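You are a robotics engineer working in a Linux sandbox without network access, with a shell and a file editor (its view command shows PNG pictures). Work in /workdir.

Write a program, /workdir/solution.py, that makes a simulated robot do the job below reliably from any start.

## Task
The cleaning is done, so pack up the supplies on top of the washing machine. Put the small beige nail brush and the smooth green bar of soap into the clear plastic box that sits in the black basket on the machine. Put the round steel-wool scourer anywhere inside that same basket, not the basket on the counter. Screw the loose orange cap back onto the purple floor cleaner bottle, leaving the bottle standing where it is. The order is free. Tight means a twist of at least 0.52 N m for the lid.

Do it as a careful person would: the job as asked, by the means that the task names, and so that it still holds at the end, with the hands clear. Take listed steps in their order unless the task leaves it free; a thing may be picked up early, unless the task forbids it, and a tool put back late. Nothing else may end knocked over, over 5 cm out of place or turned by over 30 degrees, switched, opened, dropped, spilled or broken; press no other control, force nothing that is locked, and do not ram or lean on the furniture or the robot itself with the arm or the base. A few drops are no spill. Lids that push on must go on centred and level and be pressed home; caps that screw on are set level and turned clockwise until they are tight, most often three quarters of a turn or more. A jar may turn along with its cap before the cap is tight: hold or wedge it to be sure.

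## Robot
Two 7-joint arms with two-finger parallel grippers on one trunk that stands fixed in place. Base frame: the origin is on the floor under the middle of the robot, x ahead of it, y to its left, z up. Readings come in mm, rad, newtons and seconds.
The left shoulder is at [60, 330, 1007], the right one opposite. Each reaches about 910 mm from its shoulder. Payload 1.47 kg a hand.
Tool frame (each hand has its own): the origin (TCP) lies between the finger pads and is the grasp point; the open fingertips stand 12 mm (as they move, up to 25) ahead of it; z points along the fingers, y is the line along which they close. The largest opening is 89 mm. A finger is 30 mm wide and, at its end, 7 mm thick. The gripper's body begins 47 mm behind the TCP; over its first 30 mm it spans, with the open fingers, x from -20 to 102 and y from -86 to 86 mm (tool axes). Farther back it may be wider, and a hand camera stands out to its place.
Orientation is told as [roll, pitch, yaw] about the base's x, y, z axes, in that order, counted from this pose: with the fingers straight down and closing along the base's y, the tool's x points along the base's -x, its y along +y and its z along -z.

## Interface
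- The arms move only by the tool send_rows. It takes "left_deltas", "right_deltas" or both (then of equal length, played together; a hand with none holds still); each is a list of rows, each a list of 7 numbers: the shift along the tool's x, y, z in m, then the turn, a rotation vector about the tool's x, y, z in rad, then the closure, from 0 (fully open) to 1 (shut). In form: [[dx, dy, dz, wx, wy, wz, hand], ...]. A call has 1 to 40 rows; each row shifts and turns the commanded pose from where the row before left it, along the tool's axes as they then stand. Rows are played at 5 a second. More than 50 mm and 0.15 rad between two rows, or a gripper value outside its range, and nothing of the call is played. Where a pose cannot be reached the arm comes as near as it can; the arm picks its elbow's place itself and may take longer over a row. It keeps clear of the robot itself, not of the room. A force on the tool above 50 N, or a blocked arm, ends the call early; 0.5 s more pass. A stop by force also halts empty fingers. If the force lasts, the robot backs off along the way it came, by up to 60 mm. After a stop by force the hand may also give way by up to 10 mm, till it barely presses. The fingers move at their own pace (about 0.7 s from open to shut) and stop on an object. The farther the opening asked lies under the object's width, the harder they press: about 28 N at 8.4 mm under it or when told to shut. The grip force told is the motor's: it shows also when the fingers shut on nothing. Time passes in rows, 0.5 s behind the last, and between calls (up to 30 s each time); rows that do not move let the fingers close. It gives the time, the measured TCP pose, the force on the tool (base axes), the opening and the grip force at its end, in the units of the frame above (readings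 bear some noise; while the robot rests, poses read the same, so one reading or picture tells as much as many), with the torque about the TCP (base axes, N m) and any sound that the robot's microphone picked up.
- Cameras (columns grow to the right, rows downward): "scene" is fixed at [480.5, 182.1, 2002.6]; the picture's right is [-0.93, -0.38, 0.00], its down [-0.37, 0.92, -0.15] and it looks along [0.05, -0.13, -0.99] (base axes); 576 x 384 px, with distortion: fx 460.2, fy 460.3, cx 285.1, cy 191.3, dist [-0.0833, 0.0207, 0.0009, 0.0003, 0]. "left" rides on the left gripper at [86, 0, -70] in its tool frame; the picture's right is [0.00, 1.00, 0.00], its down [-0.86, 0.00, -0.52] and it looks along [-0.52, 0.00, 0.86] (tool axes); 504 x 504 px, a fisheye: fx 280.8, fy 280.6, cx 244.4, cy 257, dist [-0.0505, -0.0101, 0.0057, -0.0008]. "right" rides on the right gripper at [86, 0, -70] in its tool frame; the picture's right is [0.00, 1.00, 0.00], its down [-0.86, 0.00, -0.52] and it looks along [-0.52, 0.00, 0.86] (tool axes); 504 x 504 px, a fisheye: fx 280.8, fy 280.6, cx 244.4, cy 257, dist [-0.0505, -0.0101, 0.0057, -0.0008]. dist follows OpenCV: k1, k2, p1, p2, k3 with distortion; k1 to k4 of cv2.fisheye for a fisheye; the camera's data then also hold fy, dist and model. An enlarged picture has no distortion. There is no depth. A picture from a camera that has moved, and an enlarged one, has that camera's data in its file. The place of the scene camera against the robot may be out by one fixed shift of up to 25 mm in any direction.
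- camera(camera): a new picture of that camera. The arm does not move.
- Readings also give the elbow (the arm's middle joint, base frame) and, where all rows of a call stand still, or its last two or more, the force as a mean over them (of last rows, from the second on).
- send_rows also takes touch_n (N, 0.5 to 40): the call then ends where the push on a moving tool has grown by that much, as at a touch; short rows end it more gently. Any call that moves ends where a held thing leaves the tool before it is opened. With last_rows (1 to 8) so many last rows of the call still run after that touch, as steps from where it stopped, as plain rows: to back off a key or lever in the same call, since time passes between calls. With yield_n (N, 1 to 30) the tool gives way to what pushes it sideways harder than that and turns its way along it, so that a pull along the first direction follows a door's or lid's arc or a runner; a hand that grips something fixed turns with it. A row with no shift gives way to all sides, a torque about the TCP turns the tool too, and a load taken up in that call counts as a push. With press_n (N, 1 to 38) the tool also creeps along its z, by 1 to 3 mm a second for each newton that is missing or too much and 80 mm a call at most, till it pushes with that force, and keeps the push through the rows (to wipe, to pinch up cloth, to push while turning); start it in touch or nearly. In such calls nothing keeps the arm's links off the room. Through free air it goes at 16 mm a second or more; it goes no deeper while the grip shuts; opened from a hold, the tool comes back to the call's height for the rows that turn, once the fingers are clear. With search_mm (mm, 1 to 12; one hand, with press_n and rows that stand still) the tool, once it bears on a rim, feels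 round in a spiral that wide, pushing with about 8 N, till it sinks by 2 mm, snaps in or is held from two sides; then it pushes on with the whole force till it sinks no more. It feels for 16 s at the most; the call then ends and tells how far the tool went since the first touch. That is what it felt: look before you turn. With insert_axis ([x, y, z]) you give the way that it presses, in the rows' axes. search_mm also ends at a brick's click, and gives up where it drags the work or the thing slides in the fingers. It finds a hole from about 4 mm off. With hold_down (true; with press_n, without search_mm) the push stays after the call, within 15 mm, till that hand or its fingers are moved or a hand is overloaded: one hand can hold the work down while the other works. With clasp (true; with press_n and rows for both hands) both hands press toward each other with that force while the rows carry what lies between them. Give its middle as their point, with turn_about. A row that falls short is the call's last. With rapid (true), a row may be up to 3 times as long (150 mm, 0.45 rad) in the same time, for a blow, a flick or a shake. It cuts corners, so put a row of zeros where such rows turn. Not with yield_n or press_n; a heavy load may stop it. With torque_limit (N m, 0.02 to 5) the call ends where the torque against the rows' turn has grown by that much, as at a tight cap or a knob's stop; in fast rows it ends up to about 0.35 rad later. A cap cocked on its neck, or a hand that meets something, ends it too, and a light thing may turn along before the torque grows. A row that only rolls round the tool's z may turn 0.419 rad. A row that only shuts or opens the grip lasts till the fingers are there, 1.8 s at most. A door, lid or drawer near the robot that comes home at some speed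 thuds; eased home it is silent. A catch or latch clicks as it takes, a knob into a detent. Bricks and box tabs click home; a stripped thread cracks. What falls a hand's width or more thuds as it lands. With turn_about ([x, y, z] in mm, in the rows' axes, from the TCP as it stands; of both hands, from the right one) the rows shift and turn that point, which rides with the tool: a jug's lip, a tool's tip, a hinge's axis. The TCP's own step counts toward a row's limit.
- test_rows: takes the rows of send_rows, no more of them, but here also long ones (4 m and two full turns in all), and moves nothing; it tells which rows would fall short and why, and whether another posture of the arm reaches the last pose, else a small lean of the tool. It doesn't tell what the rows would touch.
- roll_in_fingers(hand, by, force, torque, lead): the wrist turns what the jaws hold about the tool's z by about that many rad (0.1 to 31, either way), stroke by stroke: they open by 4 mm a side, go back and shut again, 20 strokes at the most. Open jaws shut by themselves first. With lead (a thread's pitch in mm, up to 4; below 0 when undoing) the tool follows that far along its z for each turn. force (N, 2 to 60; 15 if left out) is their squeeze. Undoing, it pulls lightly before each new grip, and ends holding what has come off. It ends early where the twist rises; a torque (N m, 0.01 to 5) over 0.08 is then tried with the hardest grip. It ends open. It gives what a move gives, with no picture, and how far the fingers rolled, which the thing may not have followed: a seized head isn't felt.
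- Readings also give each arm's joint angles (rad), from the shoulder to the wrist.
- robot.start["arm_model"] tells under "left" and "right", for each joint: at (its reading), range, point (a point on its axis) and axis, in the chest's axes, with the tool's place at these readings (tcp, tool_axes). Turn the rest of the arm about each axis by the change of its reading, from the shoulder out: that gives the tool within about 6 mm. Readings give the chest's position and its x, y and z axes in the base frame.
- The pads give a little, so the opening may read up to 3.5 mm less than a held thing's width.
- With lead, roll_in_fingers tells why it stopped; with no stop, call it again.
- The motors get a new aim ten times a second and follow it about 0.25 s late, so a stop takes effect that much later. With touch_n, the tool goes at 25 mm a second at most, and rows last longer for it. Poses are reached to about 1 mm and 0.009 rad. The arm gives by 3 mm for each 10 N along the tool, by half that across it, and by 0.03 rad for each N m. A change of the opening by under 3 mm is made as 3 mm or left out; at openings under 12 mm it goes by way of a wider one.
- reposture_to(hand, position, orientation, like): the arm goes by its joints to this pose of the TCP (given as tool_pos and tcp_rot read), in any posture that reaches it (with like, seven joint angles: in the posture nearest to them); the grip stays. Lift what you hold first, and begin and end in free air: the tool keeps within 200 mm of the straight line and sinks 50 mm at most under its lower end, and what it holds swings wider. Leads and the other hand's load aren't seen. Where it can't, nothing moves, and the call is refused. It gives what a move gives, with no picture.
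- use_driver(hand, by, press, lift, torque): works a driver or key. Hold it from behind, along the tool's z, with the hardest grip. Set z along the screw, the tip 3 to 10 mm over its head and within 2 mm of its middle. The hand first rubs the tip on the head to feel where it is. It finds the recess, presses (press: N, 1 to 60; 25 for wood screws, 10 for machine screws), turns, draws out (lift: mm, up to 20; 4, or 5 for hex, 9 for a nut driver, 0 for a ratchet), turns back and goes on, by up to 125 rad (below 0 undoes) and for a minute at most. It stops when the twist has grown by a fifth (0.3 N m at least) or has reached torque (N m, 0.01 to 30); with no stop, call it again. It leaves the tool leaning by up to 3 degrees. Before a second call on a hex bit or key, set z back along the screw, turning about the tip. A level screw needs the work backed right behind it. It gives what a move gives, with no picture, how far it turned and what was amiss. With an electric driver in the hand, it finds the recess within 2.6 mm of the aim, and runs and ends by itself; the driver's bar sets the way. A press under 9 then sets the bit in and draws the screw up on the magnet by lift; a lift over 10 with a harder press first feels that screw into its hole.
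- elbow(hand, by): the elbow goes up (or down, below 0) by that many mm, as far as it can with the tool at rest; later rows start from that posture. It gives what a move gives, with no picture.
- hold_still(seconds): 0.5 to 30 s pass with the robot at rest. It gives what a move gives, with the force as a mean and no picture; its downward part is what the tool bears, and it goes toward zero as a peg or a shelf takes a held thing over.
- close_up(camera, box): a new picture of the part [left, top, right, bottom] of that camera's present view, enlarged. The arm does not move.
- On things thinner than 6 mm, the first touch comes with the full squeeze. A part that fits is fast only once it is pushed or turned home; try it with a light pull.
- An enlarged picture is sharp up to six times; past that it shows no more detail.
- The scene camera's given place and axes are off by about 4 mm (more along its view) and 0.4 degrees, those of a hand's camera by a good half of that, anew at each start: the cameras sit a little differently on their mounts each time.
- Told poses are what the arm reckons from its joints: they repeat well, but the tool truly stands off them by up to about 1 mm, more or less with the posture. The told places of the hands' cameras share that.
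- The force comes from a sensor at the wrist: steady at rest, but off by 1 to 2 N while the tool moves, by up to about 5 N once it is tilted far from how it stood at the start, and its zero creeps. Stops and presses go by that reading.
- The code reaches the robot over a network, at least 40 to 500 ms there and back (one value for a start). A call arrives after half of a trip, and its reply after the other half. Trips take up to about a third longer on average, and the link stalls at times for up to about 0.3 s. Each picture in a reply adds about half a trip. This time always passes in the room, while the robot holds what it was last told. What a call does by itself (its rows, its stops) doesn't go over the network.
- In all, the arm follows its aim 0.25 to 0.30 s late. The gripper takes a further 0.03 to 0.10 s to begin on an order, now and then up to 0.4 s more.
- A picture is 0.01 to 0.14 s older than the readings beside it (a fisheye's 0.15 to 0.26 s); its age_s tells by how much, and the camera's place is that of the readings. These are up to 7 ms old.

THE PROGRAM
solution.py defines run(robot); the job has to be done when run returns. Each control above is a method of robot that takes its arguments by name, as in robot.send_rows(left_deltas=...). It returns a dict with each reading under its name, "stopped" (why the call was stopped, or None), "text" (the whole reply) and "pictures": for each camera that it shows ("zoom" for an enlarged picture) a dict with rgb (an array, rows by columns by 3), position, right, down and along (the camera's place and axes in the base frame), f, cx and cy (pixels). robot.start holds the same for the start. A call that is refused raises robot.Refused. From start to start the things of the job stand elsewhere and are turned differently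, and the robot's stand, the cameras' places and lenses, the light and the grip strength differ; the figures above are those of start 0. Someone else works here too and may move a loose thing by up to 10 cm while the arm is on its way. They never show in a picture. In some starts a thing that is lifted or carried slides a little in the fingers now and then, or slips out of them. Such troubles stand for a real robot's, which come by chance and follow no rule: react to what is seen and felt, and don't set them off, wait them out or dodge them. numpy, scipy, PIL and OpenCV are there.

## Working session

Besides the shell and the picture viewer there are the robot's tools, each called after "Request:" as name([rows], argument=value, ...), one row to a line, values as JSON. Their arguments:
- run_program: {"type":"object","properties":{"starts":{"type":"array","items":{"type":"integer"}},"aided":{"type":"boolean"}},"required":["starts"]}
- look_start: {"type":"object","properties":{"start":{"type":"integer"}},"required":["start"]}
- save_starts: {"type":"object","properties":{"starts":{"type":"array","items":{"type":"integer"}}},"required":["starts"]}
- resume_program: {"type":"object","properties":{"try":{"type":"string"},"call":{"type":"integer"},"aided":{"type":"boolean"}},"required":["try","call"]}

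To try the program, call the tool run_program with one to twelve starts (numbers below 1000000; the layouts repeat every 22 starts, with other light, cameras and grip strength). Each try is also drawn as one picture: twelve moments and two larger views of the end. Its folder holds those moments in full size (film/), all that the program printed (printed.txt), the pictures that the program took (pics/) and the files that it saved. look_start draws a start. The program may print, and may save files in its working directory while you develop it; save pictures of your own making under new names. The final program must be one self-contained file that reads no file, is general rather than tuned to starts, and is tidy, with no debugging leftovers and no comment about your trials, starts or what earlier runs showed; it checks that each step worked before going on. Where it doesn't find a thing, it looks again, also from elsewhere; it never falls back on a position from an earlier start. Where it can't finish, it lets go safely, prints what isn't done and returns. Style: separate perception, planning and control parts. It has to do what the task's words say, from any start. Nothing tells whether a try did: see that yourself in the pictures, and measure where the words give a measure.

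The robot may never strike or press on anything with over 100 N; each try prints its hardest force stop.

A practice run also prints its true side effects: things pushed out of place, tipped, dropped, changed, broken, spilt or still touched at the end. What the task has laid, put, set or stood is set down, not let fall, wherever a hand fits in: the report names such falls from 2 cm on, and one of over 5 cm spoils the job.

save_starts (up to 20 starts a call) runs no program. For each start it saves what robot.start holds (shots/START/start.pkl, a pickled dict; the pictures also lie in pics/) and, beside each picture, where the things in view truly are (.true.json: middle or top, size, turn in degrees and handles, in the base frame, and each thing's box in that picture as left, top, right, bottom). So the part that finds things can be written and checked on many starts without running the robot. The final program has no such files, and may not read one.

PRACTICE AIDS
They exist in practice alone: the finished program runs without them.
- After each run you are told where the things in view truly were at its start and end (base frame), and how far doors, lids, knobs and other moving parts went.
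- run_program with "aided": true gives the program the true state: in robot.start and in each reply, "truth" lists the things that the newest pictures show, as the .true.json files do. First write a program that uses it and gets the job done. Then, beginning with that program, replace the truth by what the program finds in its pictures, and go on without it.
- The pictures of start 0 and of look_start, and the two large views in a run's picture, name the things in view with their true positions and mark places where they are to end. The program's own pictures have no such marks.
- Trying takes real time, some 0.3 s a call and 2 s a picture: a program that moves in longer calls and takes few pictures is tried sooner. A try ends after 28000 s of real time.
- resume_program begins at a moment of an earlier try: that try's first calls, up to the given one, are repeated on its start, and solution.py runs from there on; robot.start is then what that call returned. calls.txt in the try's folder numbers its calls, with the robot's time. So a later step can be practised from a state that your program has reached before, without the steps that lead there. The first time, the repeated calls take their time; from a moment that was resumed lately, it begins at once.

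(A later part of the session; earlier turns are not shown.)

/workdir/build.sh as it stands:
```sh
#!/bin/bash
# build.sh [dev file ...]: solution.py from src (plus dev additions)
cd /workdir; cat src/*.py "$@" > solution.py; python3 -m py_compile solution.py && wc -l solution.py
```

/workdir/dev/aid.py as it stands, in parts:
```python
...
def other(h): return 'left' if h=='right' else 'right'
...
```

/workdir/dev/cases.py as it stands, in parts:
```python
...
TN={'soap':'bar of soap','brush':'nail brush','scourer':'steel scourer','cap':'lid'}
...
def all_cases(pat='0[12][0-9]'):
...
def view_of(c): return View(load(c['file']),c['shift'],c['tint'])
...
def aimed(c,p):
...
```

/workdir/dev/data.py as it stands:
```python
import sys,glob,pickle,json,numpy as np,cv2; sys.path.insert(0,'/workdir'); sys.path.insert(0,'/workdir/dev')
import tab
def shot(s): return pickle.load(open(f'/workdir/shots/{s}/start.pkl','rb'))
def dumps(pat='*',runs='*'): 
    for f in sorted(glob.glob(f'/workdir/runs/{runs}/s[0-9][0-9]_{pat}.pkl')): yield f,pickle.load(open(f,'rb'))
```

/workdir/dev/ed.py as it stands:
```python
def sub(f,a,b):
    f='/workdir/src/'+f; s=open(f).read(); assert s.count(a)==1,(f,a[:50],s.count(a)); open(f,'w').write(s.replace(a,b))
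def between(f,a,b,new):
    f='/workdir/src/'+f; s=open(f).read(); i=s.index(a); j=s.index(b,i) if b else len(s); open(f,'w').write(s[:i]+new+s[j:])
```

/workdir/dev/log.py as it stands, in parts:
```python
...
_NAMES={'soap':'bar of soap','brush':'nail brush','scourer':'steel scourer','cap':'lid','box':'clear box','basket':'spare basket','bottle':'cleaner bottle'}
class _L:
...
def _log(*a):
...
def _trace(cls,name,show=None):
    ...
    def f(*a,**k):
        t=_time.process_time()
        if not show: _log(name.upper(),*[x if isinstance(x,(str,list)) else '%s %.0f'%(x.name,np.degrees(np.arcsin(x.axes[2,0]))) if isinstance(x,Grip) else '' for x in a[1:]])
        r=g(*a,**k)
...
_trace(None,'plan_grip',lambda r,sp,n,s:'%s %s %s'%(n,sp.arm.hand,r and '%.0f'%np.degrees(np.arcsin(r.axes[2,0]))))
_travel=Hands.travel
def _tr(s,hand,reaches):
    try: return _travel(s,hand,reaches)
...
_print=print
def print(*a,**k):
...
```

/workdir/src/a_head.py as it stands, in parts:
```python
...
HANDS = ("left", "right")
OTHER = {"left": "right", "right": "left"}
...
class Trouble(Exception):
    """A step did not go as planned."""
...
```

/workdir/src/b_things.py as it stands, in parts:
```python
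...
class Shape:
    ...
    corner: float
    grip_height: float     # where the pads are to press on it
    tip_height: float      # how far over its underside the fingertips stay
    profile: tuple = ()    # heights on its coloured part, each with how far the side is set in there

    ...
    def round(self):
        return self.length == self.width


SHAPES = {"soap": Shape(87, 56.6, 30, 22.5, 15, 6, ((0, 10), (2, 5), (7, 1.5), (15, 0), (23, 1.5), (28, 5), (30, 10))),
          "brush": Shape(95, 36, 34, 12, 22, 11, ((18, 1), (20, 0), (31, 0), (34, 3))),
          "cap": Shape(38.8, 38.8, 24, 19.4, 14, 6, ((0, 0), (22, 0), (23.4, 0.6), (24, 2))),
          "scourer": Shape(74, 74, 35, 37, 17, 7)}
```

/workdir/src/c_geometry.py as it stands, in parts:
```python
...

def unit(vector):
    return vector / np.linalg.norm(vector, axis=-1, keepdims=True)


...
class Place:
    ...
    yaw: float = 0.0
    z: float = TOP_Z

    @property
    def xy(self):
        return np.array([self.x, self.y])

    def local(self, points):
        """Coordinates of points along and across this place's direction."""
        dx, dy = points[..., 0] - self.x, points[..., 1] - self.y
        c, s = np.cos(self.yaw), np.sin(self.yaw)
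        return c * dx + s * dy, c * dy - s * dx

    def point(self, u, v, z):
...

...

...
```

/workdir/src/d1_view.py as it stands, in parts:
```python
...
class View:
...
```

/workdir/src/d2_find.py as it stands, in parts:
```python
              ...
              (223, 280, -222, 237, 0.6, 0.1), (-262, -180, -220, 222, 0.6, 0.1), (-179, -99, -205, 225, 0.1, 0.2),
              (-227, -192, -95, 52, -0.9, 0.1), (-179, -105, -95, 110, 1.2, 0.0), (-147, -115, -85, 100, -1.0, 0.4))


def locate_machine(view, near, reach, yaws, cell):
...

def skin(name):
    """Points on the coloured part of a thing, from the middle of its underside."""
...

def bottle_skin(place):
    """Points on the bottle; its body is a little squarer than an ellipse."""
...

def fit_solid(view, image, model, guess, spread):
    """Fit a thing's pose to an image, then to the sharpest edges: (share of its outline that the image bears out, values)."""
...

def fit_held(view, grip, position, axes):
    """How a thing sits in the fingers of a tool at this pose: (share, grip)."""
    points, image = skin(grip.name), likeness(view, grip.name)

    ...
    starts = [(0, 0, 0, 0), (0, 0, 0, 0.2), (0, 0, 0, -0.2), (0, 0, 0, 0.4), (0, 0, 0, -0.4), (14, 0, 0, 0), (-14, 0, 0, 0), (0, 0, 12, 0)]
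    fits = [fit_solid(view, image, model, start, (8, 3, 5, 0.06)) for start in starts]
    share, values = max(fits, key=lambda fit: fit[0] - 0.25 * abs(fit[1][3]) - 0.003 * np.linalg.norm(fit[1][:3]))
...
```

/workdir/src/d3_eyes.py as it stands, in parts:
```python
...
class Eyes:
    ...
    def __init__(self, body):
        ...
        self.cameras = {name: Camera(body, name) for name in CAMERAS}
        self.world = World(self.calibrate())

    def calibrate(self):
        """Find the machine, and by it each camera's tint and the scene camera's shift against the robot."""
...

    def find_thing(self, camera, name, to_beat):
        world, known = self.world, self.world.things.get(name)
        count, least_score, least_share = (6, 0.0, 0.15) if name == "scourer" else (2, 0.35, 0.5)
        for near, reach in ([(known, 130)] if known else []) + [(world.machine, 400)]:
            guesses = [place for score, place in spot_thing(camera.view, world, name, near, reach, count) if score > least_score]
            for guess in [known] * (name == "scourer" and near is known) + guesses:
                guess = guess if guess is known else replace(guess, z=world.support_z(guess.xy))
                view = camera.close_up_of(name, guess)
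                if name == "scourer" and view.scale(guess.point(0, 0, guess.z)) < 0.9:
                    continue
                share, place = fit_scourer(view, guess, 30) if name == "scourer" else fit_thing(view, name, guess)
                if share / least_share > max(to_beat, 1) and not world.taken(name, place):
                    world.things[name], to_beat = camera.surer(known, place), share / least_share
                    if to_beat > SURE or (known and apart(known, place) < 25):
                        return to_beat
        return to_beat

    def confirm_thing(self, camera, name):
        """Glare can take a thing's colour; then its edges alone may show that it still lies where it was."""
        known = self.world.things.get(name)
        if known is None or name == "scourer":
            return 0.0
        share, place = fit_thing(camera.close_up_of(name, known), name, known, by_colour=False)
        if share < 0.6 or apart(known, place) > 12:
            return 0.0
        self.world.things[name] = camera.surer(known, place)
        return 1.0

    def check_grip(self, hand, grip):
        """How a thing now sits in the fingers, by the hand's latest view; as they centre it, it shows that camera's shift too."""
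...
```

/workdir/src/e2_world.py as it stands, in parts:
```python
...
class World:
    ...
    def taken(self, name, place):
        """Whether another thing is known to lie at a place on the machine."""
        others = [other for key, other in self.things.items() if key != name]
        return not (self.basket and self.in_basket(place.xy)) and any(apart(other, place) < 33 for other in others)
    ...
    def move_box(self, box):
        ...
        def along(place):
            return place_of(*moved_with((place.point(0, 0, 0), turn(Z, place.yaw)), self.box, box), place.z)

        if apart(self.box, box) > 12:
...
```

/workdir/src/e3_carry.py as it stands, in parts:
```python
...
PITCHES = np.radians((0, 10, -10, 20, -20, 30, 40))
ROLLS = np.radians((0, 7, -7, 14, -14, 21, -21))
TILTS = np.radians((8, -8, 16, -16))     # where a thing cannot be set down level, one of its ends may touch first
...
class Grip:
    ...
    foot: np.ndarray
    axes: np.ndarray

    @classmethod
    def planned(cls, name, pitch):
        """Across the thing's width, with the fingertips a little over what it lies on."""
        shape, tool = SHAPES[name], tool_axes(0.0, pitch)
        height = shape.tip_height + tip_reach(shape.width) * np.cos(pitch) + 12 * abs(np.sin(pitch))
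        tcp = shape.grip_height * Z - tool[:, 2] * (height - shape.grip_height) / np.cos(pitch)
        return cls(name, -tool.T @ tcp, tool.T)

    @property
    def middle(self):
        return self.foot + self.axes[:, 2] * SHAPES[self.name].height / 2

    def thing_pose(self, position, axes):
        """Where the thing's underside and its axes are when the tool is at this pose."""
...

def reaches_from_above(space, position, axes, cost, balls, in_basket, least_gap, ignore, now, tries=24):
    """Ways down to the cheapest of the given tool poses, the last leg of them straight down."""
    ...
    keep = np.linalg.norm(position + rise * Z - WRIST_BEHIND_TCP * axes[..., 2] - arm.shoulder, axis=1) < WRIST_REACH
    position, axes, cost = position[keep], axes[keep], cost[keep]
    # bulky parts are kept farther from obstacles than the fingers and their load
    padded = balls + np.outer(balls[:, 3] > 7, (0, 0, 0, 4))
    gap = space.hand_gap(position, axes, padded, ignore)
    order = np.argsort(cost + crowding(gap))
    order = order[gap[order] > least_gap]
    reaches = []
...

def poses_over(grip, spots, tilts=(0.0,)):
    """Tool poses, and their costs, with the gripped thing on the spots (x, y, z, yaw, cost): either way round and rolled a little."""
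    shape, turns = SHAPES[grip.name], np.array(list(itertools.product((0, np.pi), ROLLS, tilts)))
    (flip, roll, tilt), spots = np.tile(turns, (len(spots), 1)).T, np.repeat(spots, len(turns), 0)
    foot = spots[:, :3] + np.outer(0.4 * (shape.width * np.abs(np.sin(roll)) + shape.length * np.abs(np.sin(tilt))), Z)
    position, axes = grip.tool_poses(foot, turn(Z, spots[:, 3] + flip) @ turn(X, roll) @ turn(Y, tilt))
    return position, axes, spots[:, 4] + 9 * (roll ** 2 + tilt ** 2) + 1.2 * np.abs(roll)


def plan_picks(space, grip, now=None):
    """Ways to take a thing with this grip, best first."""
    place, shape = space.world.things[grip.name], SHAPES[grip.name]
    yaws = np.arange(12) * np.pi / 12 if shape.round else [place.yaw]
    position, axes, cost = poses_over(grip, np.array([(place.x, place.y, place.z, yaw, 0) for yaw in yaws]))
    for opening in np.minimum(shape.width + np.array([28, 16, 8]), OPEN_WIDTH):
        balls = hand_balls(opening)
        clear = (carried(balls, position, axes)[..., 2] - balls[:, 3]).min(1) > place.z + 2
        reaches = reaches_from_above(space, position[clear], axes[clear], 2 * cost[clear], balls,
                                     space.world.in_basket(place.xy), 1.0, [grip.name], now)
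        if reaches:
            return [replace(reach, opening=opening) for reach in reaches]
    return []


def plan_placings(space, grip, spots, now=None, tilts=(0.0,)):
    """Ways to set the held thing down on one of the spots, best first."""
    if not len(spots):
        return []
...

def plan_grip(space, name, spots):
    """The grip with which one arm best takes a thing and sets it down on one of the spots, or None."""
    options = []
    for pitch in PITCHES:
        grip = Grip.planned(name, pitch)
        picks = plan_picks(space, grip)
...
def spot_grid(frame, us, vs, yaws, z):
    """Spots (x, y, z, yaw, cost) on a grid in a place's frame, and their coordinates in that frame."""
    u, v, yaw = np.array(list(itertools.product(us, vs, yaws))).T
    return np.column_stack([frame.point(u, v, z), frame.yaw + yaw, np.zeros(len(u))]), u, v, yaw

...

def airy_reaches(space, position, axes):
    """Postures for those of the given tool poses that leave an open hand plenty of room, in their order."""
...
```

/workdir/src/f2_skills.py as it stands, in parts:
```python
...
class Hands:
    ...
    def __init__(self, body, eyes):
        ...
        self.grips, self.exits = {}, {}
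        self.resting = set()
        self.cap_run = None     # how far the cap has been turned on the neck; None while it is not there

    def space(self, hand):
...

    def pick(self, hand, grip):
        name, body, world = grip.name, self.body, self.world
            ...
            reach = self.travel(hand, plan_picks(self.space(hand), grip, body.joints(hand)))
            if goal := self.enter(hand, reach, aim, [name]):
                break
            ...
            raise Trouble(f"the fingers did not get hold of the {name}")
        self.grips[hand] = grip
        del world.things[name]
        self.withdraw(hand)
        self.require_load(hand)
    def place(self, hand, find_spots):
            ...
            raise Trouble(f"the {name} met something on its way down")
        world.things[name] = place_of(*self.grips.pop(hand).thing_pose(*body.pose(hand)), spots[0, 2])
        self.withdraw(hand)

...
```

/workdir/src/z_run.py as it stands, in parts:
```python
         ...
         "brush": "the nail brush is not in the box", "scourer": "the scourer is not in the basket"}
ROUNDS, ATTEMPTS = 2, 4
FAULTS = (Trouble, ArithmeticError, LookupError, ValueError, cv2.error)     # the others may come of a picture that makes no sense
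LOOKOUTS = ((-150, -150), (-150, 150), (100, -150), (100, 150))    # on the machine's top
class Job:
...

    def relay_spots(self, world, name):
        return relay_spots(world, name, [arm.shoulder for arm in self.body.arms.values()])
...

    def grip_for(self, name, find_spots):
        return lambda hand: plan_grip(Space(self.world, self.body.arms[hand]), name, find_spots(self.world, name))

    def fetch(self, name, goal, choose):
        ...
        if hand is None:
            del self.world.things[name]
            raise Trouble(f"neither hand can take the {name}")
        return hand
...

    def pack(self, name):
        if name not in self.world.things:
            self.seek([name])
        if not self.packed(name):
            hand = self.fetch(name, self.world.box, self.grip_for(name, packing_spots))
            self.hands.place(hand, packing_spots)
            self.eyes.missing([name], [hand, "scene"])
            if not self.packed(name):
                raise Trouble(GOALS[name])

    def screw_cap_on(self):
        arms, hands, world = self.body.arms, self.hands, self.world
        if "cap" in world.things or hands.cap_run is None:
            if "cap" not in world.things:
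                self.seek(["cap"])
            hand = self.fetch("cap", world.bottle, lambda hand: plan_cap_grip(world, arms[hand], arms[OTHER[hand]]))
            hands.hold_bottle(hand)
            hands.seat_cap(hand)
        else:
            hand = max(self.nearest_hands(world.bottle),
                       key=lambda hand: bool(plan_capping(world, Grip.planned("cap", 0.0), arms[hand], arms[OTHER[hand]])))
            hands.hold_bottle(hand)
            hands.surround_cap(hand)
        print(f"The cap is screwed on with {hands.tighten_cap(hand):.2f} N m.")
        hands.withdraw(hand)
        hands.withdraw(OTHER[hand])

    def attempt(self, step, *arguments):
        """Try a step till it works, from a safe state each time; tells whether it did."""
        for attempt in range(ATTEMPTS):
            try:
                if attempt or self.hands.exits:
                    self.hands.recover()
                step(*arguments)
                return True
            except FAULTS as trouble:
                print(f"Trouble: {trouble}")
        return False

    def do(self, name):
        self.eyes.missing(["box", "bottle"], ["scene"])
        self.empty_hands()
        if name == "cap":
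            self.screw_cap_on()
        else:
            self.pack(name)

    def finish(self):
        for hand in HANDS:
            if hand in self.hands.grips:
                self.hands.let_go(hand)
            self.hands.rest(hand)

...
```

```bash
cd /workdir/dev && export OMP_NUM_THREADS=1 && (python3 fake.py 0 1 2 3 4 5 6 7 8 9 10 > /tmp/f_old1.txt 2>&1 &) ; (python3 fake.py 11 12 13 14 15 16 17 18 19 20 21 > /tmp/f_old2.txt 2>&1 &); sleep 5; python3 - <<'E'
from ed import *
# shapes
sub('b_things.py','''    grip_height: float     # where the pads are to press on it
''','')
sub('b_things.py','Shape(87, 56.6, 30, 22.5, 15, 6,','Shape(87, 56.6, 30, 22.5, 6,')
sub('b_things.py','Shape(95, 36, 34, 12, 22, 11,','Shape(95, 36, 34, 12, 11,')
sub('b_things.py','Shape(38.8, 38.8, 24, 19.4, 14, 6,','Shape(38.8, 38.8, 24, 19.4, 6,')
sub('b_things.py','Shape(74, 74, 35, 37, 17, 7)','Shape(74, 74, 35, 37, 7)')
sub('b_things.py','''        return self.length == self.width
''','''        return self.length == self.width

    def sag(self, pitch):
        """How much lower it reaches when it is pitched about its middle."""
        return (self.height * (abs(np.cos(pitch)) - 1) + self.length * abs(np.sin(pitch))) / 2
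''')
# place
sub('c_geometry.py','''    z: float = TOP_Z

    @property
    def xy(self):
        return np.array([self.x, self.y])
''','''    z: float = TOP_Z
    pitch: float = 0.0      # how a thing that has tumbled is turned about its middle
    roll: float = 0.0

    @property
    def xy(self):
        return np.array([self.x, self.y])

    @property
    def upright(self):
        return self.pitch == self.roll == 0
''')
# fits
between('d2_find.py','def skin(name)','def bottle_skin','''def skin(name, pitch=0.0, roll=0.0):
    """Points on the coloured part of a thing, from the middle of its underside as it would stand upright."""
    shape = SHAPES[name]
    rim, normals = outline(shape.length / 2, shape.width / 2, shape.corner, 3.0)
    points = np.vstack([np.column_stack([rim - inset * normals, np.full(len(rim), height)]) for height, inset in shape.profile])
    return (points - shape.height / 2 * Z) @ (turn(Y, pitch) @ turn(X, roll)).T + shape.height / 2 * Z


''')
between('d2_find.py','def fit_solid','def fit_held','''def fit_solid(sights, model, guess, spread, reaches=(14, 7, 3)):
    """Fit a thing's pose to (view, image) pairs, then to the sharpest edges: (share of its outline that the images bear out, values)."""
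    values, share = fit_contour(sights, model, guess, spread, reaches)
    return share, fit_contour([(view, view.colour) for view, _ in sights], model, values, spread, (2, 1.3))[0]


def fit_thing(view, name, guess, by_colour=True):
    """Where a thing lies, near a guess, by its colour or else by any edges: (share, place)."""
    points, image = skin(name, guess.pitch, guess.roll), likeness(view, name) if by_colour else view.colour
    share, (x, y, _, yaw, *_) = fit_solid(
        [(view, image)], lambda p: points @ (turn(Z, p[3]) @ turn(Y, p[4]) @ turn(X, p[5])).T + p[:3],
        (guess.x, guess.y, guess.z, guess.yaw, 0, 0), (15, 15, 3, 0.3, 0.06, 0.03))
    return share, replace(guess, x=x, y=y, yaw=guess.yaw if SHAPES[name].round else yaw)


def underside_sign(view, name, centre, axes):
    """Above zero where the side that should be a thing's underside is rough, as bristles and the inside of a cap are;
    below zero where it is smooth, and zero where it is out of sight. The centre is that of the coloured part."""
    u, v = (axis.ravel() for axis in np.meshgrid(np.linspace(-1, 1, 25), np.linspace(-1, 1, 25)))
    facing = unit(centre - view.eye) @ axes[:, 2]
    if name == "brush":
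        patch, shown = np.column_stack([35 * u, 9 * v, np.full(len(u), -18)]), ramp(facing, -0.5, -0.2)
    else:
        patch, shown = np.column_stack([13 * u, 13 * v, np.full(len(u), -12)])[np.hypot(u, v) < 1], ramp(facing, 0.1, 0.4)
    scale = view.scale(centre)
    slope = np.hypot(*np.gradient(cv2.GaussianBlur(view.tone, (0, 0), max(0.4 * scale, 0.8)))) * scale
    return shown * np.log(sample(slope, view.project(centre + patch @ axes.T)[None]).mean() / ROUGH_SLOPE)


def fit_tumbled(views, name, guess):
    """Where and how a thing lies that may have come to rest any way up, and on top of something: (share, place)."""
    shape, sights = SHAPES[name], [(view, likeness(view, name)) for view in views]
    waist = (shape.profile[0][0] + shape.height) / 2
    points = skin(name) - waist * Z

    def fit(start):
        share, values = fit_solid(sights, lambda p: points @ (Rotation.from_rotvec(p[3:]).as_matrix() @ start).T + p[:3],
                                  (guess.x, guess.y, guess.z + 20, 0, 0, 0), (20, 20, 20, 0.4, 0.4, 0.4), (22, 12, 6, 3))
        return share, values[:3], Rotation.from_rotvec(values[3:]).as_matrix() @ start

    leans = [(0, 0), *((yaw, 45) for yaw in range(0, 360, 60)), (0, 90), (60, 90), (120, 90)]
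    starts = ([turn(Z, yaw) @ turn(Y, pitch) for yaw, pitch in np.radians(leans)] if shape.round
              else turn(Z, guess.yaw) @ turn(X, np.radians((0, 45, -45, 90))))
    share, centre, axes = max(map(fit, starts), key=lambda fit: fit[0])
    axes = max(axes, axes @ turn(X, np.pi),
               key=lambda axes: axes[2, 2] if name == "soap" else sum(underside_sign(view, name, centre, axes) for view in views))
    x, y, z = centre + (shape.height / 2 - waist) * axes[:, 2] - shape.height / 2 * Z
    if shape.round:
        roll = np.pi * (axes[2, 2] < -0.2)
        top = axes[:, 2] * np.cos(roll)
        yaw, pitch = np.arctan2(top[1], top[0]), np.arccos(top[2])
    else:
        yaw, pitch, roll = Rotation.from_matrix(axes).as_euler("ZYX")
    if abs(pitch) < 0.17 and abs(wrap(roll, np.pi / 2)) < 0.2:
        pitch, roll = 0.0, quarter_turns(roll)
    floor = guess.z + shape.sag(pitch) * shape.round
    return share, Place(x, y, yaw, z if abs(z - floor) > 7 else floor, pitch, roll)


''')
sub('d2_find.py','points, image = skin(grip.name), likeness(view, grip.name)','points, image = skin(grip.name, roll=grip.roll), likeness(view, grip.name)')
sub('d2_find.py','fit_solid(view, image, model, start,','fit_solid([(view, image)], model, start,')
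sub('d2_find.py','''(-147, -115, -85, 100, -1.0, 0.4))
''','''(-147, -115, -85, 100, -1.0, 0.4))
ROUGH_SLOPE = 0.03      # a surface whose tone changes by more than this for each mm is rough
''')
sub('c_geometry.py','def unit(vector)','''def quarter_turns(angle):
    return float(np.round(angle / (np.pi / 2)) * np.pi / 2)


def unit(vector)''')
# eyes
sub('d3_eyes.py','''        self.world = World(self.calibrate())
''','''        self.world = World(self.calibrate())
        self.doubted = set()    # the things that may lie any way up
''')
between('d3_eyes.py','    def find_thing','    def confirm_thing','''    def find_thing(self, camera, name, to_beat):
        world, known, doubted = self.world, self.world.things.get(name), name in self.doubted
        count, least_score, least_share = (6, 0.0, 0.15) if name == "scourer" else (4, 0.2, 0.5) if doubted else (2, 0.35, 0.5)
        hard_to_spot = known and (name == "scourer" or not known.upright or known.z != world.support_z(known.xy))
        for near, reach in ([(known, 130)] if known else []) + [(world.machine, 400)]:
            spots = spot_thing(camera.view, world, name, near, reach, count)
            guesses = [replace(place, z=world.support_z(place.xy)) for score, place in spots if score > least_score]
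            for guess in [known] * bool(hard_to_spot and near is known and not doubted) + guesses:
                view = camera.close_up_of(name, guess)
                if name == "scourer":
                    share, place = fit_scourer(view, guess, 30) if view.scale(guess.point(0, 0, guess.z)) > 0.9 else (0.0, guess)
                else:
                    share, place = fit_tumbled([view], name, guess) if doubted else fit_thing(view, name, guess)
                if share / least_share > max(to_beat, 1) and (doubted or not world.taken(name, place)):
                    world.things[name], to_beat = camera.surer(known, place), share / least_share
                    if to_beat > SURE or (known and apart(known, place) < 25):
                        return to_beat
        return to_beat

    def settle_doubt(self, name, views):
        """Tell how a thing lies by close views of it from several sides."""
        guess = self.world.things.pop(name)
        share, place = fit_tumbled(views, name, replace(guess, z=self.world.support_z(guess.xy)))
        if share < 0.4:
            raise Trouble(f"what looked like the {name} is something else")
        self.world.things[name] = place
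        self.doubted.remove(name)

''')
# world
sub('e2_world.py','others = [other for key, other in self.things.items() if key != name]','others = [other for key, other in self.things.items() if key != name and abs(other.z - place.z) < 7]')
sub('e2_world.py','''            return place_of(*moved_with((place.point(0, 0, 0), turn(Z, place.yaw)), self.box, box), place.z)
''','''            x, y, _ = moved_with((place.point(0, 0, 0), np.eye(3)), self.box, box)[0]
            return replace(place, x=x, y=y, yaw=place.yaw + twist(self.box, box))
''')
# planning
between('e3_carry.py','''    axes: np.ndarray

    @classmethod''','''    @property
    def middle''','''    axes: np.ndarray
    roll: float = 0.0       # how a thing that has tumbled is turned about the first of these axes

    @classmethod
    def planned(cls, name, pitch):
        """Across the thing's width, with the fingertips a little past its middle and over its underside."""
        shape, tool = SHAPES[name], tool_axes(0.0, pitch)
        tip = np.array([-8 * np.sin(pitch), 0, shape.tip_height + 12 * abs(np.sin(pitch))])
        return cls(name, tip_reach(shape.width) * Z - tool.T @ tip, tool.T)

    def closed_on(self, place, axes):
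        """The grip once the fingers of a tool with these axes have squared up the thing that lay at a place."""
        return replace(self, roll=quarter_turns(place.roll) * np.sign(axes[:, 1] @ turn(Z, place.yaw)[:, 1]))

''')
sub('e3_carry.py','''    position, axes, cost = position[keep], axes[keep], cost[keep]
    # bulky parts are kept farther from obstacles than the fingers and their load
    padded = balls + np.outer(balls[:, 3] > 7, (0, 0, 0, 4))
''','''    # bulky parts are kept farther from obstacles than the fingers and their load
    padded = balls + np.outer(balls[:, 3] > 7, (0, 0, 0, 4))
    keep &= lowest(padded, position, axes) > TOP_Z - 2
    position, axes, cost = position[keep], axes[keep], cost[keep]
''')
sub('e3_carry.py','def reaches_from_above','''def lowest(balls, position, axes):
    """The height down to which balls on the tool reach at the given poses."""
    return (position[:, 2:] + axes[:, 2] @ balls[:, :3].T - balls[:, 3]).min(1)


def reaches_from_above''')
between('e3_carry.py','def poses_over','def plan_placings','''def poses_over(grip, spots, tilts=(0.0,)):
    """Tool poses and their costs with the gripped thing on the spots (x, y, z, yaw, cost, pitch): either way round, and rolled a little."""
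    shape, turns = SHAPES[grip.name], np.array(list(itertools.product((0, np.pi), ROLLS, tilts)))
    (flip, roll, tilt), spots = np.tile(turns, (len(spots), 1)).T, np.repeat(spots, len(turns), 0)
    heading, pitch = turn(Z, spots[:, 3]), spots[:, 5]
    foot = spots[:, :3] + np.outer(0.4 * (shape.width * np.abs(np.sin(roll)) + shape.length * np.abs(np.sin(tilt))), Z)
    foot += shape.height / 2 * (Z - (heading @ turn(Y, pitch))[..., 2])
    position, axes = grip.tool_poses(foot, heading @ turn(X, roll) @ turn(Y, pitch + tilt) @ turn(Z, flip))
    return position, axes, spots[:, 4] + 9 * (roll ** 2 + tilt ** 2) + 1.2 * np.abs(roll)


def plan_picks(space, grip, now=None):
    """Ways to take a thing with this grip, best first."""
    world, place, shape = space.world, space.world.things[grip.name], SHAPES[grip.name]
    yaws = np.arange(12) * np.pi / 12 if shape.round and not place.pitch else [place.yaw]
    position, axes, cost = poses_over(grip, np.array([(place.x, place.y, place.z, yaw, 0, place.pitch) for yaw in yaws]))
    for opening in np.minimum(shape.width + np.array([28, 16, 8]), OPEN_WIDTH):
        balls = hand_balls(opening)
        clear = lowest(balls, position, axes) > max(place.z - shape.sag(place.pitch), world.support_z(place.xy)) + 2
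        reaches = reaches_from_above(space, position[clear], axes[clear], 2 * cost[clear], balls,
                                     world.in_basket(place.xy), 1.0, [grip.name, *world.things_under(place.z)], now)
        if reaches:
            return [replace(reach, opening=opening) for reach in reaches]
    return []


''')
sub('e3_carry.py','def plan_grip(space, name, spots):','def plan_grip(space, name, spots, pitches=PITCHES):')
sub('e3_carry.py','''    for pitch in PITCHES:
        grip = Grip.planned(name, pitch)''','''    for pitch in pitches:
        grip = Grip.planned(name, pitch)''')
sub('e3_carry.py','''    """Spots (x, y, z, yaw, cost) on a grid in a place's frame, and their coordinates in that frame."""''','''    """Spots (x, y, z, yaw, cost, pitch) on a grid in a place's frame, and their coordinates in that frame."""''')
sub('e3_carry.py','frame.yaw + yaw, np.zeros(len(u))])','frame.yaw + yaw, np.zeros((len(u), 2))])')
sub('e3_carry.py','def airy_reaches','''def tipped(spots, name, pitch):
    """The same spots for a thing that is to lie pitched on them, toward either end."""
    return np.vstack([spots + (0, 0, SHAPES[name].sag(pitch), 0, 0, way) for way in {pitch, -pitch}])


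def airy_reaches''')
sub('e3_carry.py','ROLLS = np.radians((0, 7','TIPPING_PITCHES = np.radians((0, 25, 55, 90, -30))\nROLLS = np.radians((0, 7')
open('/workdir/src/e3_carry.py','a').write('''

def plan_inspections(space, point, now):
    """Ways to look down at a point from three sides, best first. The hand keeps its axes, so that its camera's errors stay the same."""
    height, yaw = np.array(list(itertools.product((260, 340, 420), np.arange(12) * np.pi / 6))).T
    axes, balls = tool_axes(yaw, 0.35), hand_balls(OPEN_WIDTH)
    eyes = np.array([point + np.outer(height, Z) + turn(Z, yaw) @ side for side in ((0, -85, 0), (110, 0, 0), (0, 85, 0))])
    hidden = (space.world.gap(np.linspace(point, eyes, 16)[3:], ["top"]).min(0) < 15).sum(0)
    positions = eyes - axes @ CAMERA_IN_TOOL
    index, q = space.arm.postures(positions[0], axes)
    if not len(q):
        return []
    path, good = space.arm.trace(q, [(position[index], axes[index]) for position in positions[1:]], step=40.0)
    good &= (space.hand_gap(*space.arm.tool(path), balls).min(1) > HAND_MARGIN) & (space.arm_gap(path, balls).min(1) > 0)
    cost = 2 * hidden[index] + height[index] / 100 + 0.5 * joint_distance(now, q) + np.abs(q[:, 2])
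    reaches = [Reach(q[k], [(position[index[k]], axes[index[k]]) for position in positions], path[k, -1], cost[k]) for k in np.flatnonzero(good)]
    return sorted(reaches, key=lambda reach: reach.cost)
''')
# skills
sub('f2_skills.py','''    def pick(self, hand, grip):''','''    def inspect(self, hand, name, reaches):
        """Take a close look at a thing from several sides."""
        camera, place, views = self.eyes.cameras[hand], self.world.things[name], []
        for stop in self.travel(hand, reaches).stops:
            self.body.glide(hand, [stop], step=20.0)
            camera.look()
            views.append(camera.close_up(place.point(0, 0, place.z + 15), SHAPES[name].length / 2 + 45))
        self.eyes.settle_doubt(name, views)

    def pick(self, hand, grip):''')
sub('f2_skills.py','''self.enter(hand, reach, aim, [name]):''','''self.enter(hand, reach, aim, [name, *world.things_under(planned.z)]):''')
sub('f2_skills.py','''        self.grips[hand] = grip
        del world.things[name]
''','''        self.grips[hand] = grip.closed_on(world.things.pop(name), goal[1])
        self.laid.discard(name)
''')
sub('f2_skills.py','''        world.things[name] = place_of(*self.grips.pop(hand).thing_pose(*body.pose(hand)), spots[0, 2])
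''','''        world.things[name] = replace(place_of(*self.grips.pop(hand).thing_pose(*body.pose(hand)), spots[0, 2]), roll=grip.roll)
        self.laid.add(name)
''')
sub('f2_skills.py','''        self.resting = set()
''','''        self.resting = set()
        self.laid = set()       # the things that lie where a hand has set them down
''')
E
cat /tmp/f_old*.txt
```

```text
(no output)
```

```bash
cd /workdir/dev && export OMP_NUM_THREADS=1 && python3 - <<'E'
from ed import *
sub('e3_carry.py','TIPPING_PITCHES = np.radians((0, 25, 55, 90, -30))','TIPPING_PITCHES = np.radians((0, 25, 55, -30))')
sub('z_run.py','ROUNDS, ATTEMPTS = 2, 4\n','ROUNDS, ATTEMPTS, TIPPINGS = 2, 4, 4\n')
sub('z_run.py','    def relay_spots(self, world, name):','''    def locate(self, name):
        """Know where a thing lies and, if that is in doubt, which way up."""
        world, hands, doubted = self.world, self.hands, name in self.eyes.doubted
        if doubted or name not in world.things:
            world.things.pop(name, None)
            self.seek([name])
        if doubted:
            place = world.things[name]
            for hand in self.nearest_hands(place):
                hands.rest(OTHER[hand])
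                if reaches := plan_inspections(hands.space(hand), place.point(0, 0, place.z + 15), self.body.joints(hand)):
                    hands.inspect(hand, name, reaches)
                    break
            self.eyes.doubted.remove(name)

    def relay_spots(self, world, name):''')
sub('d3_eyes.py','''        self.world.things[name] = place
        self.doubted.remove(name)
''','''        self.world.things[name] = place
''')
sub('d3_eyes.py','def settle_doubt(','def note_lie(')
sub('f2_skills.py','settle_doubt(','note_lie(')
sub('z_run.py','''    def grip_for(self, name, find_spots):
        return lambda hand: plan_grip(Space(self.world, self.body.arms[hand]), name, find_spots(self.world, name))''',
'''    def grip_for(self, name, find_spots, pitches=PITCHES):
        return lambda hand: plan_grip(Space(self.world, self.body.arms[hand]), name, find_spots(self.world, name), pitches)''')
between('z_run.py','    def pack(self, name):','            hand = self.fetch("cap"','''    def pack(self, name):
        """Bring a thing to its place. One that has fallen in there may lie anyhow, and is set down anew."""
        if name in self.hands.laid and self.packed(name):
            return
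        self.locate(name)
        choose = self.grip_for(name, packing_spots)
        if self.packed(name) and not any(map(choose, HANDS)):
            print(f"The {name} fell into its place, and neither hand can take it there to set it down.")
            return
        hand = self.fetch(name, self.world.box, choose)
        self.hands.place(hand, packing_spots)
        self.eyes.missing([name], [hand, "scene"])
        if not self.packed(name):
            raise Trouble(GOALS[name])

    def tip_cap(self, pitch):
        """Take the cap and set it down on a free spot at this pitch; tells whether a hand could."""
        def spots(world, name):
            return tipped(self.relay_spots(world, name), name, pitch)

        hand = self.take("cap", self.nearest_hands(self.world.things["cap"]), self.grip_for("cap", spots, TIPPING_PITCHES))
        if hand:
            self.hands.place(hand, spots)
            self.eyes.doubted.add("cap")
        return bool(hand)

    def stand_cap_up(self):
        """A cap that has tumbled is tipped till it stands on its open end; if it is upside down, then onto its side first."""
        for _ in range(TIPPINGS):
            self.locate("cap")
            cap = self.world.things["cap"]
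            if cap.upright:
                return
            if not (cap.roll and self.tip_cap(np.pi / 2) or self.tip_cap(0.0)):
                break
        raise Trouble("the cap cannot be stood on its open end")

    def screw_cap_on(self):
        arms, hands, world = self.body.arms, self.hands, self.world
        if "cap" in world.things or hands.cap_run is None:
            self.stand_cap_up()
''')
sub('z_run.py','''        if name == "cap":
            self.screw_cap_on()
        else:
            self.pack(name)
''','''        try:
            if name == "cap":
                self.screw_cap_on()
            else:
                self.pack(name)
        except FAULTS:
            if name != "scourer":
                self.eyes.doubted.add(name)
            raise
''')
sub('z_run.py','''            del self.world.things[name]
            raise Trouble(f"neither''','''            del self.world.things[name]
            raise Trouble(f"neither''')
E
sleep 200; cat /tmp/f_old*.txt | cut -c1-150
```

```text
The cap is screwed on with 0.78 N m.
===== 0 LEFT [] cpu 23 calls 99 r cap:l20 lllrrrrrr soap:l0 lll brush:l-30 llll scourer:l0 lllll
The cap is screwed on with 0.78 N m.
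===== 1 LEFT [] cpu 18 calls 99 r cap:l10 lllrrrrrr soap:l-20 lll brush:l-20 llll scourer:l-20 lllll
The cap is screwed on with 0.78 N m.
===== 2 LEFT [] cpu 23 calls 102 r cap:l20 lllrrrrr soap:l-20 llll brush:r-30 rrrrrr scourer:l10 lllll
The cap is screwed on with 0.78 N m.
===== 3 LEFT [] cpu 17 calls 99 r cap:l10 lllrrrrrr soap:l-20 lll brush:l-20 llll scourer:l-20 lllll
The cap is screwed on with 0.78 N m.
===== 4 LEFT [] cpu 19 calls 99 r cap:l20 llllrrrrr soap:l0 lll brush:l-30 llll scourer:l10 lllll
The cap is screwed on with 0.78 N m.
===== 5 LEFT [] cpu 25 calls 116 r cap:l20 lllrrrrrr soap:l-10 lllll brush:r0 rrrrr brush:l-20 lll scourer:l-10 lllll
The cap is screwed on with 0.78 N m.
===== 6 LEFT [] cpu 27 calls 114 r cap:l20 lllrrrrr soap:l-20 llll brush:r0 rrrrr brush:l-10 lll scourer:l-20 lllll
The cap is screwed on with 0.78 N m.
===== 7 LEFT [] cpu 14 calls 103 r cap:l10 lllrrrrrrrrrr soap:l0 lll brush:l-20 llll scourer:l-10 lllll
The cap is screwed on with 0.78 N m.
===== 8 LEFT [] cpu 29 calls 118 r cap:l10 lllrrrrrrrr soap:l-10 llll brush:r10 rrrrr brush:l-20 llll scourer:l-10 lllll
The cap is screwed on with 0.78 N m.
===== 9 LEFT [] cpu 28 calls 118 r cap:l10 lllrrrrrrr soap:l-30 lllll brush:r0 rrrrr brush:l-30 llll scourer:l-30 lllll
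The cap is screwed on with 0.78 N m.
===== 10 LEFT [] cpu 16 calls 99 r cap:l10 lllrrrrrr soap:l0 lll brush:l-30 llll scourer:l-10 lllll
The cap is screwed on with 0.78 N m.
===== 11 LEFT [] cpu 18 calls 99 r cap:l10 lllrrrrrr soap:l-20 lll brush:l-40 llll scourer:l-30 lllll
The cap is screwed on with 0.78 N m.
===== 12 LEFT [] cpu 29 calls 117 r cap:l20 lllrrrrrrr soap:l-10 llll brush:r0 rrrrr brush:l-20 llll scourer:l-10 lllll
The cap is screwed on with 0.78 N m.
===== 13 LEFT [] cpu 18 calls 99 r cap:l10 lllrrrrrr soap:l-10 lll brush:l-40 llll scourer:l-10 lllll
The cap is screwed on with 0.78 N m.
===== 14 LEFT [] cpu 17 calls 99 r cap:l10 lllrrrrrr soap:l0 lll brush:l-20 llll scourer:l0 lllll
The cap is screwed on with 0.78 N m.
===== 15 LEFT [] cpu 17 calls 100 r cap:l10 lllrrrrrrr soap:l-10 lll brush:l-20 llll scourer:l-10 lllll
The cap is screwed on with 0.78 N m.
===== 16 LEFT [] cpu 25 calls 115 r cap:l10 lllrrrrrr soap:l-20 llll brush:r0 rrrrr brush:l-20 lll scourer:l10 lllll
The cap is screwed on with 0.78 N m.
===== 17 LEFT [] cpu 16 calls 103 r cap:l20 llllrrrrr soap:l-20 llll brush:r-30 rrrrrr scourer:l-30 lllll
The cap is screwed on with 0.78 N m.
===== 18 LEFT [] cpu 26 calls 117 r cap:l0 lllrrrrrrr soap:l-10 lllll brush:r0 rrrrr brush:l-20 lll scourer:l-20 lllll
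The cap is screwed on with 0.78 N m.
===== 19 LEFT [] cpu 24 calls 115 r cap:l10 lllrrrrrr soap:l-20 llll brush:r0 rrrrr brush:l-10 lll scourer:l-30 lllll
The cap is screwed on with 0.78 N m.
===== 20 LEFT [] cpu 23 calls 114 r cap:l10 lllrrrrr soap:l-20 llll brush:r0 rrrrr brush:l-20 lll scourer:l-20 lllll
The cap is screwed on with 0.78 N m.
===== 21 LEFT [] cpu 21 calls 99 l cap:r0 rrrlllllll soap:r0 rr brush:r10 rrrr scourer:r-10 rrrrr
```

```bash
cd /workdir/dev && export OMP_NUM_THREADS=1; (python3 fake.py 0 1 2 3 4 5 6 7 8 9 10 > /tmp/f_new1.txt 2>&1 &) ; python3 fake.py 11 12 13 14 15 16 17 18 19 20 21 > /tmp/f_new2.txt 2>&1; sleep 15; cat /tmp/f_new*.txt | grep -v "^The cap" | cut -c1-150
```

```text
===== 0 LEFT [] cpu 21 calls 99 r cap:l20 lllrrrrrr soap:l0 lll brush:l-30 llll scourer:l0 lllll
===== 1 LEFT [] cpu 18 calls 99 r cap:l10 lllrrrrrr soap:l-20 lll brush:l-20 llll scourer:l-20 lllll
===== 2 LEFT [] cpu 23 calls 102 r cap:l20 lllrrrrr soap:l-20 llll brush:r-30 rrrrrr scourer:l10 lllll
===== 3 LEFT [] cpu 18 calls 99 r cap:l10 lllrrrrrr soap:l-20 lll brush:l-20 llll scourer:l-20 lllll
===== 4 LEFT [] cpu 19 calls 99 r cap:l20 llllrrrrr soap:l0 lll brush:l-30 llll scourer:l10 lllll
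===== 5 LEFT [] cpu 27 calls 116 r cap:l20 lllrrrrrr soap:l-10 lllll brush:r0 rrrrr brush:l-20 lll scourer:l-10 lllll
===== 6 LEFT [] cpu 28 calls 114 r cap:l20 lllrrrrr soap:l-20 llll brush:r0 rrrrr brush:l-10 lll scourer:l-30 lllll
===== 7 LEFT [] cpu 15 calls 103 r cap:l10 lllrrrrrrrrrr soap:l0 lll brush:l-20 llll scourer:l-10 lllll
===== 8 LEFT [] cpu 31 calls 118 r cap:l10 lllrrrrrrrr soap:l-10 llll brush:r10 rrrrr brush:l-20 llll scourer:l-10 lllll
===== 9 LEFT [] cpu 29 calls 118 r cap:l10 lllrrrrrrr soap:l-30 lllll brush:r0 rrrrr brush:l-30 llll scourer:l-30 lllll
===== 10 LEFT [] cpu 18 calls 99 r cap:l10 lllrrrrrr soap:l0 lll brush:l-30 llll scourer:l-10 lllll
===== 11 LEFT [] cpu 18 calls 100 r cap:l10 lllrrrrrr soap:l-30 llll brush:l-30 llll scourer:l-30 lllll
===== 12 LEFT [] cpu 29 calls 117 r cap:l20 lllrrrrrrr soap:l-10 llll brush:r0 rrrrr brush:l-20 llll scourer:l-10 lllll
===== 13 LEFT [] cpu 19 calls 99 r cap:l10 lllrrrrrr soap:l-10 lll brush:l-40 llll scourer:l-10 lllll
===== 14 LEFT [] cpu 18 calls 99 r cap:l10 lllrrrrrr soap:l0 lll brush:l-20 llll scourer:l0 lllll
===== 15 LEFT [] cpu 18 calls 100 r cap:l10 lllrrrrrrr soap:l-10 lll brush:l-20 llll scourer:l-10 lllll
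===== 16 LEFT [] cpu 26 calls 115 r cap:l10 lllrrrrrr soap:l-20 llll brush:r0 rrrrr brush:l-20 lll scourer:l10 lllll
===== 17 LEFT [] cpu 17 calls 103 r cap:l20 llllrrrrr soap:l-20 llll brush:r-30 rrrrrr scourer:l-30 lllll
===== 18 LEFT [] cpu 26 calls 117 r cap:l0 lllrrrrrrr soap:l-10 lllll brush:r0 rrrrr brush:l-20 lll scourer:l-20 lllll
===== 19 LEFT [] cpu 25 calls 115 r cap:l10 lllrrrrrr soap:l-20 llll brush:r0 rrrrr brush:l-10 lll scourer:l-30 lllll
===== 20 LEFT [] cpu 25 calls 114 r cap:l10 lllrrrrr soap:l-20 llll brush:r0 rrrrr brush:l-20 lll scourer:l-20 lllll
===== 21 LEFT [] cpu 23 calls 99 l cap:r0 rrrlllllll soap:r0 rr brush:r10 rrrr scourer:r-10 rrrrr
```

```bash
cd /workdir/dev && export OMP_NUM_THREADS=1 && cat > d34.py <<'E'
from cases import *
import lib
C=all_cases('024'); seen={}
for name in ('cap','brush'):
  for c in C:
    t=c['truth'].get(TN[name])
    if not t or c['c']!='close_up' or t['centre'][2]>880 or t['centre'][2]<800: continue
    p=Place(*t['centre'][:2],np.radians(t['yaw'])); key=(c['run'],name,c['cam']=='scene',(t.get('tilt') or 0)//20)
    if aimed(c,p) and key not in seen and (t.get('tilt',0)>20 or c['run'][-1] in '26'):
        seen[key]=1; v=view_of(c); t0=time.time(); s,q=fit_tumbled([v],name,p.shifted(4,-4,.1))
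        ax=turn(Z,q.yaw)@turn(Y,q.pitch)@turn(X,q.roll); cen=q.point(0,0,q.z+SHAPES[name].height/2)
        print(c['run'][-3:],c['n'],c['cam'],name,'share %.2f'%s,'err',(cen-t['centre']).round(),'tilt %.0f true'%np.degrees(np.arccos(ax[2,2])),t.get('tilt'),'under %.2f'%underside_sign(v,name,cen+ax[:,2]*9*(name=='brush'),ax),'%.2f'%underside_sign(v,name,cen+ax[:,2]*9*(name=='brush'),ax@turn(X,np.pi)),'%.1fs'%(time.time()-t0))
E
python3 d34.py
```

```text
152 22 left cap share 0.94 err [1. 1. 0.] tilt 0 true 0 under 0.00 -1.16 0.1s
152 40 left cap share 0.95 err [-3.  1. -1.] tilt 90 true 90 under 0.00 0.00 0.1s
152 44 scene cap share 0.81 err [-7. -5. 12.] tilt 89 true 90 under 0.22 0.00 0.1s
156 7 right cap share 0.90 err [-0. -4.  0.] tilt 0 true 0 under 0.00 -0.86 0.1s
156 39 left cap share 0.89 err [-2.  2.  1.] tilt 146 true 149 under 1.55 0.00 0.1s
156 233 scene cap share 0.80 err [ 1. -5. 11.] tilt 140 true 149 under 1.78 0.00 0.1s
158 32 left cap share 0.97 err [ 1. -4.  8.] tilt 180 true 171 under 0.89 0.00 0.1s
158 97 left cap share 0.94 err [-2. -2.  0.] tilt 180 true 180 under 0.82 0.00 0.1s
160 32 left cap share 0.98 err [-1. -2. 11.] tilt 42 true 41 under 0.00 0.54 0.1s
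160 36 scene cap share 0.82 err [-3. -8.  0.] tilt 45 true 41 under 0.00 -0.53 0.1s
162 7 left cap share 0.89 err [-3.  5.  0.] tilt 0 true 0 under 0.00 -0.88 0.1s
162 46 scene cap share 0.93 err [-1. -1. -6.] tilt 180 true 180 under 1.12 0.00 0.1s
162 48 left cap share 0.79 err [-4. -2.  3.] tilt 180 true 180 under 0.80 0.00 0.1s
152 5 right brush share 0.93 err [-5. -2. 13.] tilt 180 true 0 under 0.79 0.00 0.0s
152 15 scene brush share 0.92 err [-6. -4.  0.] tilt 0 true 0 under -0.00 -0.47 0.0s
156 5 right brush share 0.93 err [-1. -2. 22.] tilt 180 true 0 under 0.76 0.00 0.0s
156 14 scene brush share 0.95 err [-2. -4.  0.] tilt 0 true 0 under -0.00 -0.43 0.0s
156 143 right brush share 0.58 err [-1.  1. -7.] tilt 150 true 180 under 1.97 0.00 0.0s
156 154 scene brush share 0.84 err [-3. -6. 11.] tilt 169 true 180 under 1.98 0.00 0.0s
158 261 left brush share 0.58 err [ 25.  -2. -19.] tilt 62 true 90 under 2.00 0.32 0.0s
158 266 scene brush share 0.53 err [-8. 17. -1.] tilt 96 true 90 under 1.52 0.77 0.0s
160 149 right brush share 0.78 err [ -8.   4. -27.] tilt 111 true 90 under 1.79 0.00 0.0s
160 152 scene brush share 0.68 err [-20.  -1.  -1.] tilt 95 true 90 under 2.15 0.94 0.0s
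162 5 left brush share 0.42 err [-1.  5. 15.] tilt 180 true 0 under 1.47 0.00 0.0s
162 22 scene brush share 0.94 err [-7. -0.  0.] tilt 0 true 0 under -0.00 -0.64 0.0s
162 274 right brush share 0.84 err [-10.   3.   9.] tilt 124 true 126 under 2.01 0.00 0.0s
```

```bash
cd /workdir && cat > dev/drop.py <<'E'


# ---- dev: let go of things in mid-carry (ordinary opening of the fingers) to practise recovery
_DROPS={'cap':1,'brush':2,'soap':1}
_place2,_hold2,_tip2=Hands.place,Hands.hold_bottle,Job.tip_cap
def _drop(s,hand):
    g=s.grips.get(hand)
    if not g or not _LEFT.get(g.name) or _LEFT.get('tipping'): return
    _LEFT[g.name]-=1; rng=np.random.default_rng(int(abs(s.world.box.x)*1000+_L.n)); b=s.body; p,R=b.pose(hand); sp=s.space(hand); w=s.world
    others=[v for k,v in w.things.items() if not w.in_basket(v.xy)]; stack=g.name!='cap' and others and rng.random()<.5
    for k in range(400):
        A=Rotation.from_rotvec(rng.normal(0,.45,3)*(1,1,.5)).as_matrix()@R; h=rng.uniform(900,1010)
        f=others[rng.integers(len(others))].point(*rng.normal(0,18,2),h) if stack and k<200 else w.machine.point(rng.uniform(-220,120),rng.uniform(-170,170),h)
        q=f-A@g.middle
        (path,),(good,)=sp.arm.trace(b.joints(hand)[None],[(q,A)]); foot=f*(1,1,0)
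        if good and sp.hand_gap(*sp.arm.tool(path[1:]),g.balls(25)).min()>8 and sp.arm_gap(path,g.balls()).min()>0 and w.top_gap(foot[None])[0]<-50 and w.gap((foot+930*Z)[None],['top',*SHAPES])[0]>45 and not w.in_basket(f[:2]): b.glide(hand,[(q,A)],20); break
    try: b.set_opening(hand,b.width(hand)+25)
    except Trouble: pass
    b.call('hold_still',seconds=2.0); b.glide(hand,[(p,R)],20); r=b.call('camera',camera='scene'); t=[t for t in r['truth'] if t['name']==_NAMES[g.name]]
    _print('DROP',g.name,[(x['centre'],x.get('tilt')) for x in t]); _log('DROP',g.name,[(x['centre'],x.get('tilt')) for x in t])
    raise Trouble('dropped')
def _p(s,hand,f): _drop(s,hand); return _place2(s,hand,f)
def _h(s,hand): _drop(s,hand); return _hold2(s,hand)
def _t(s,p):
    _LEFT['tipping']=1
    try: return _tip2(s,p)
    finally: _LEFT['tipping']=0
Hands.place,Hands.hold_bottle,Job.tip_cap=_p,_h,_t
_run3=run
def run(robot):
    global _LEFT; _LEFT=dict(_DROPS); _run3(robot)
E
python3 - <<'E'
s=open('/workdir/dev/log.py').read()
s=s.replace("_travel=Hands.travel\n","""def _lie(name,p):
    t=_L.truth.get(_NAMES[name]); s='pitch %.0f roll %.0f yaw %.0f z %.0f'%(*np.degrees([p.pitch,p.roll,p.yaw]),p.z)
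    return s+(' err %s tilt %.0f true %s'%((p.point(0,0,p.z+SHAPES[name].height/2)-t['centre']).round(),np.degrees(np.arccos(np.cos(p.pitch)*np.cos(p.roll))),t.get('tilt')) if t else '')
_trace(None,'fit_tumbled',lambda r,v,n,g:'%s %d views #%d share %.2f %s'%(n,len(v),_L.n,r[0],_lie(n,r[1])))
_trace(Job,'tip_cap'); _trace(Hands,'inspect',lambda r,*a:'done')
_travel=Hands.travel
""")
s=s.replace("'%s %.0f'%(x.name,np.degrees(np.arcsin(x.axes[2,0]))) if isinstance(x,Grip) else ''","'%s %.0f'%(x.name,np.degrees(np.arcsin(x.axes[2,0]))) if isinstance(x,Grip) else x if isinstance(x,float) else ''")
open('/workdir/dev/log.py','w').write(s)
E
cat > dev/rec.sh <<'E'
#!/bin/bash
# rec.sh RUN: recovery events
for d in /workdir/runs/*$1*; do echo "== $(basename $d)"; grep -E "^DROP|^!!|3 views|^TIP|^PICK|Error" $d/log.txt | grep -v "dropped\|screwed on with" | cut -c1-130 | sed 's/^ *//'; done
E
chmod +x dev/rec.sh; ./build.sh dev/log.py dev/drop.py
```

```text
2299 solution.py
```

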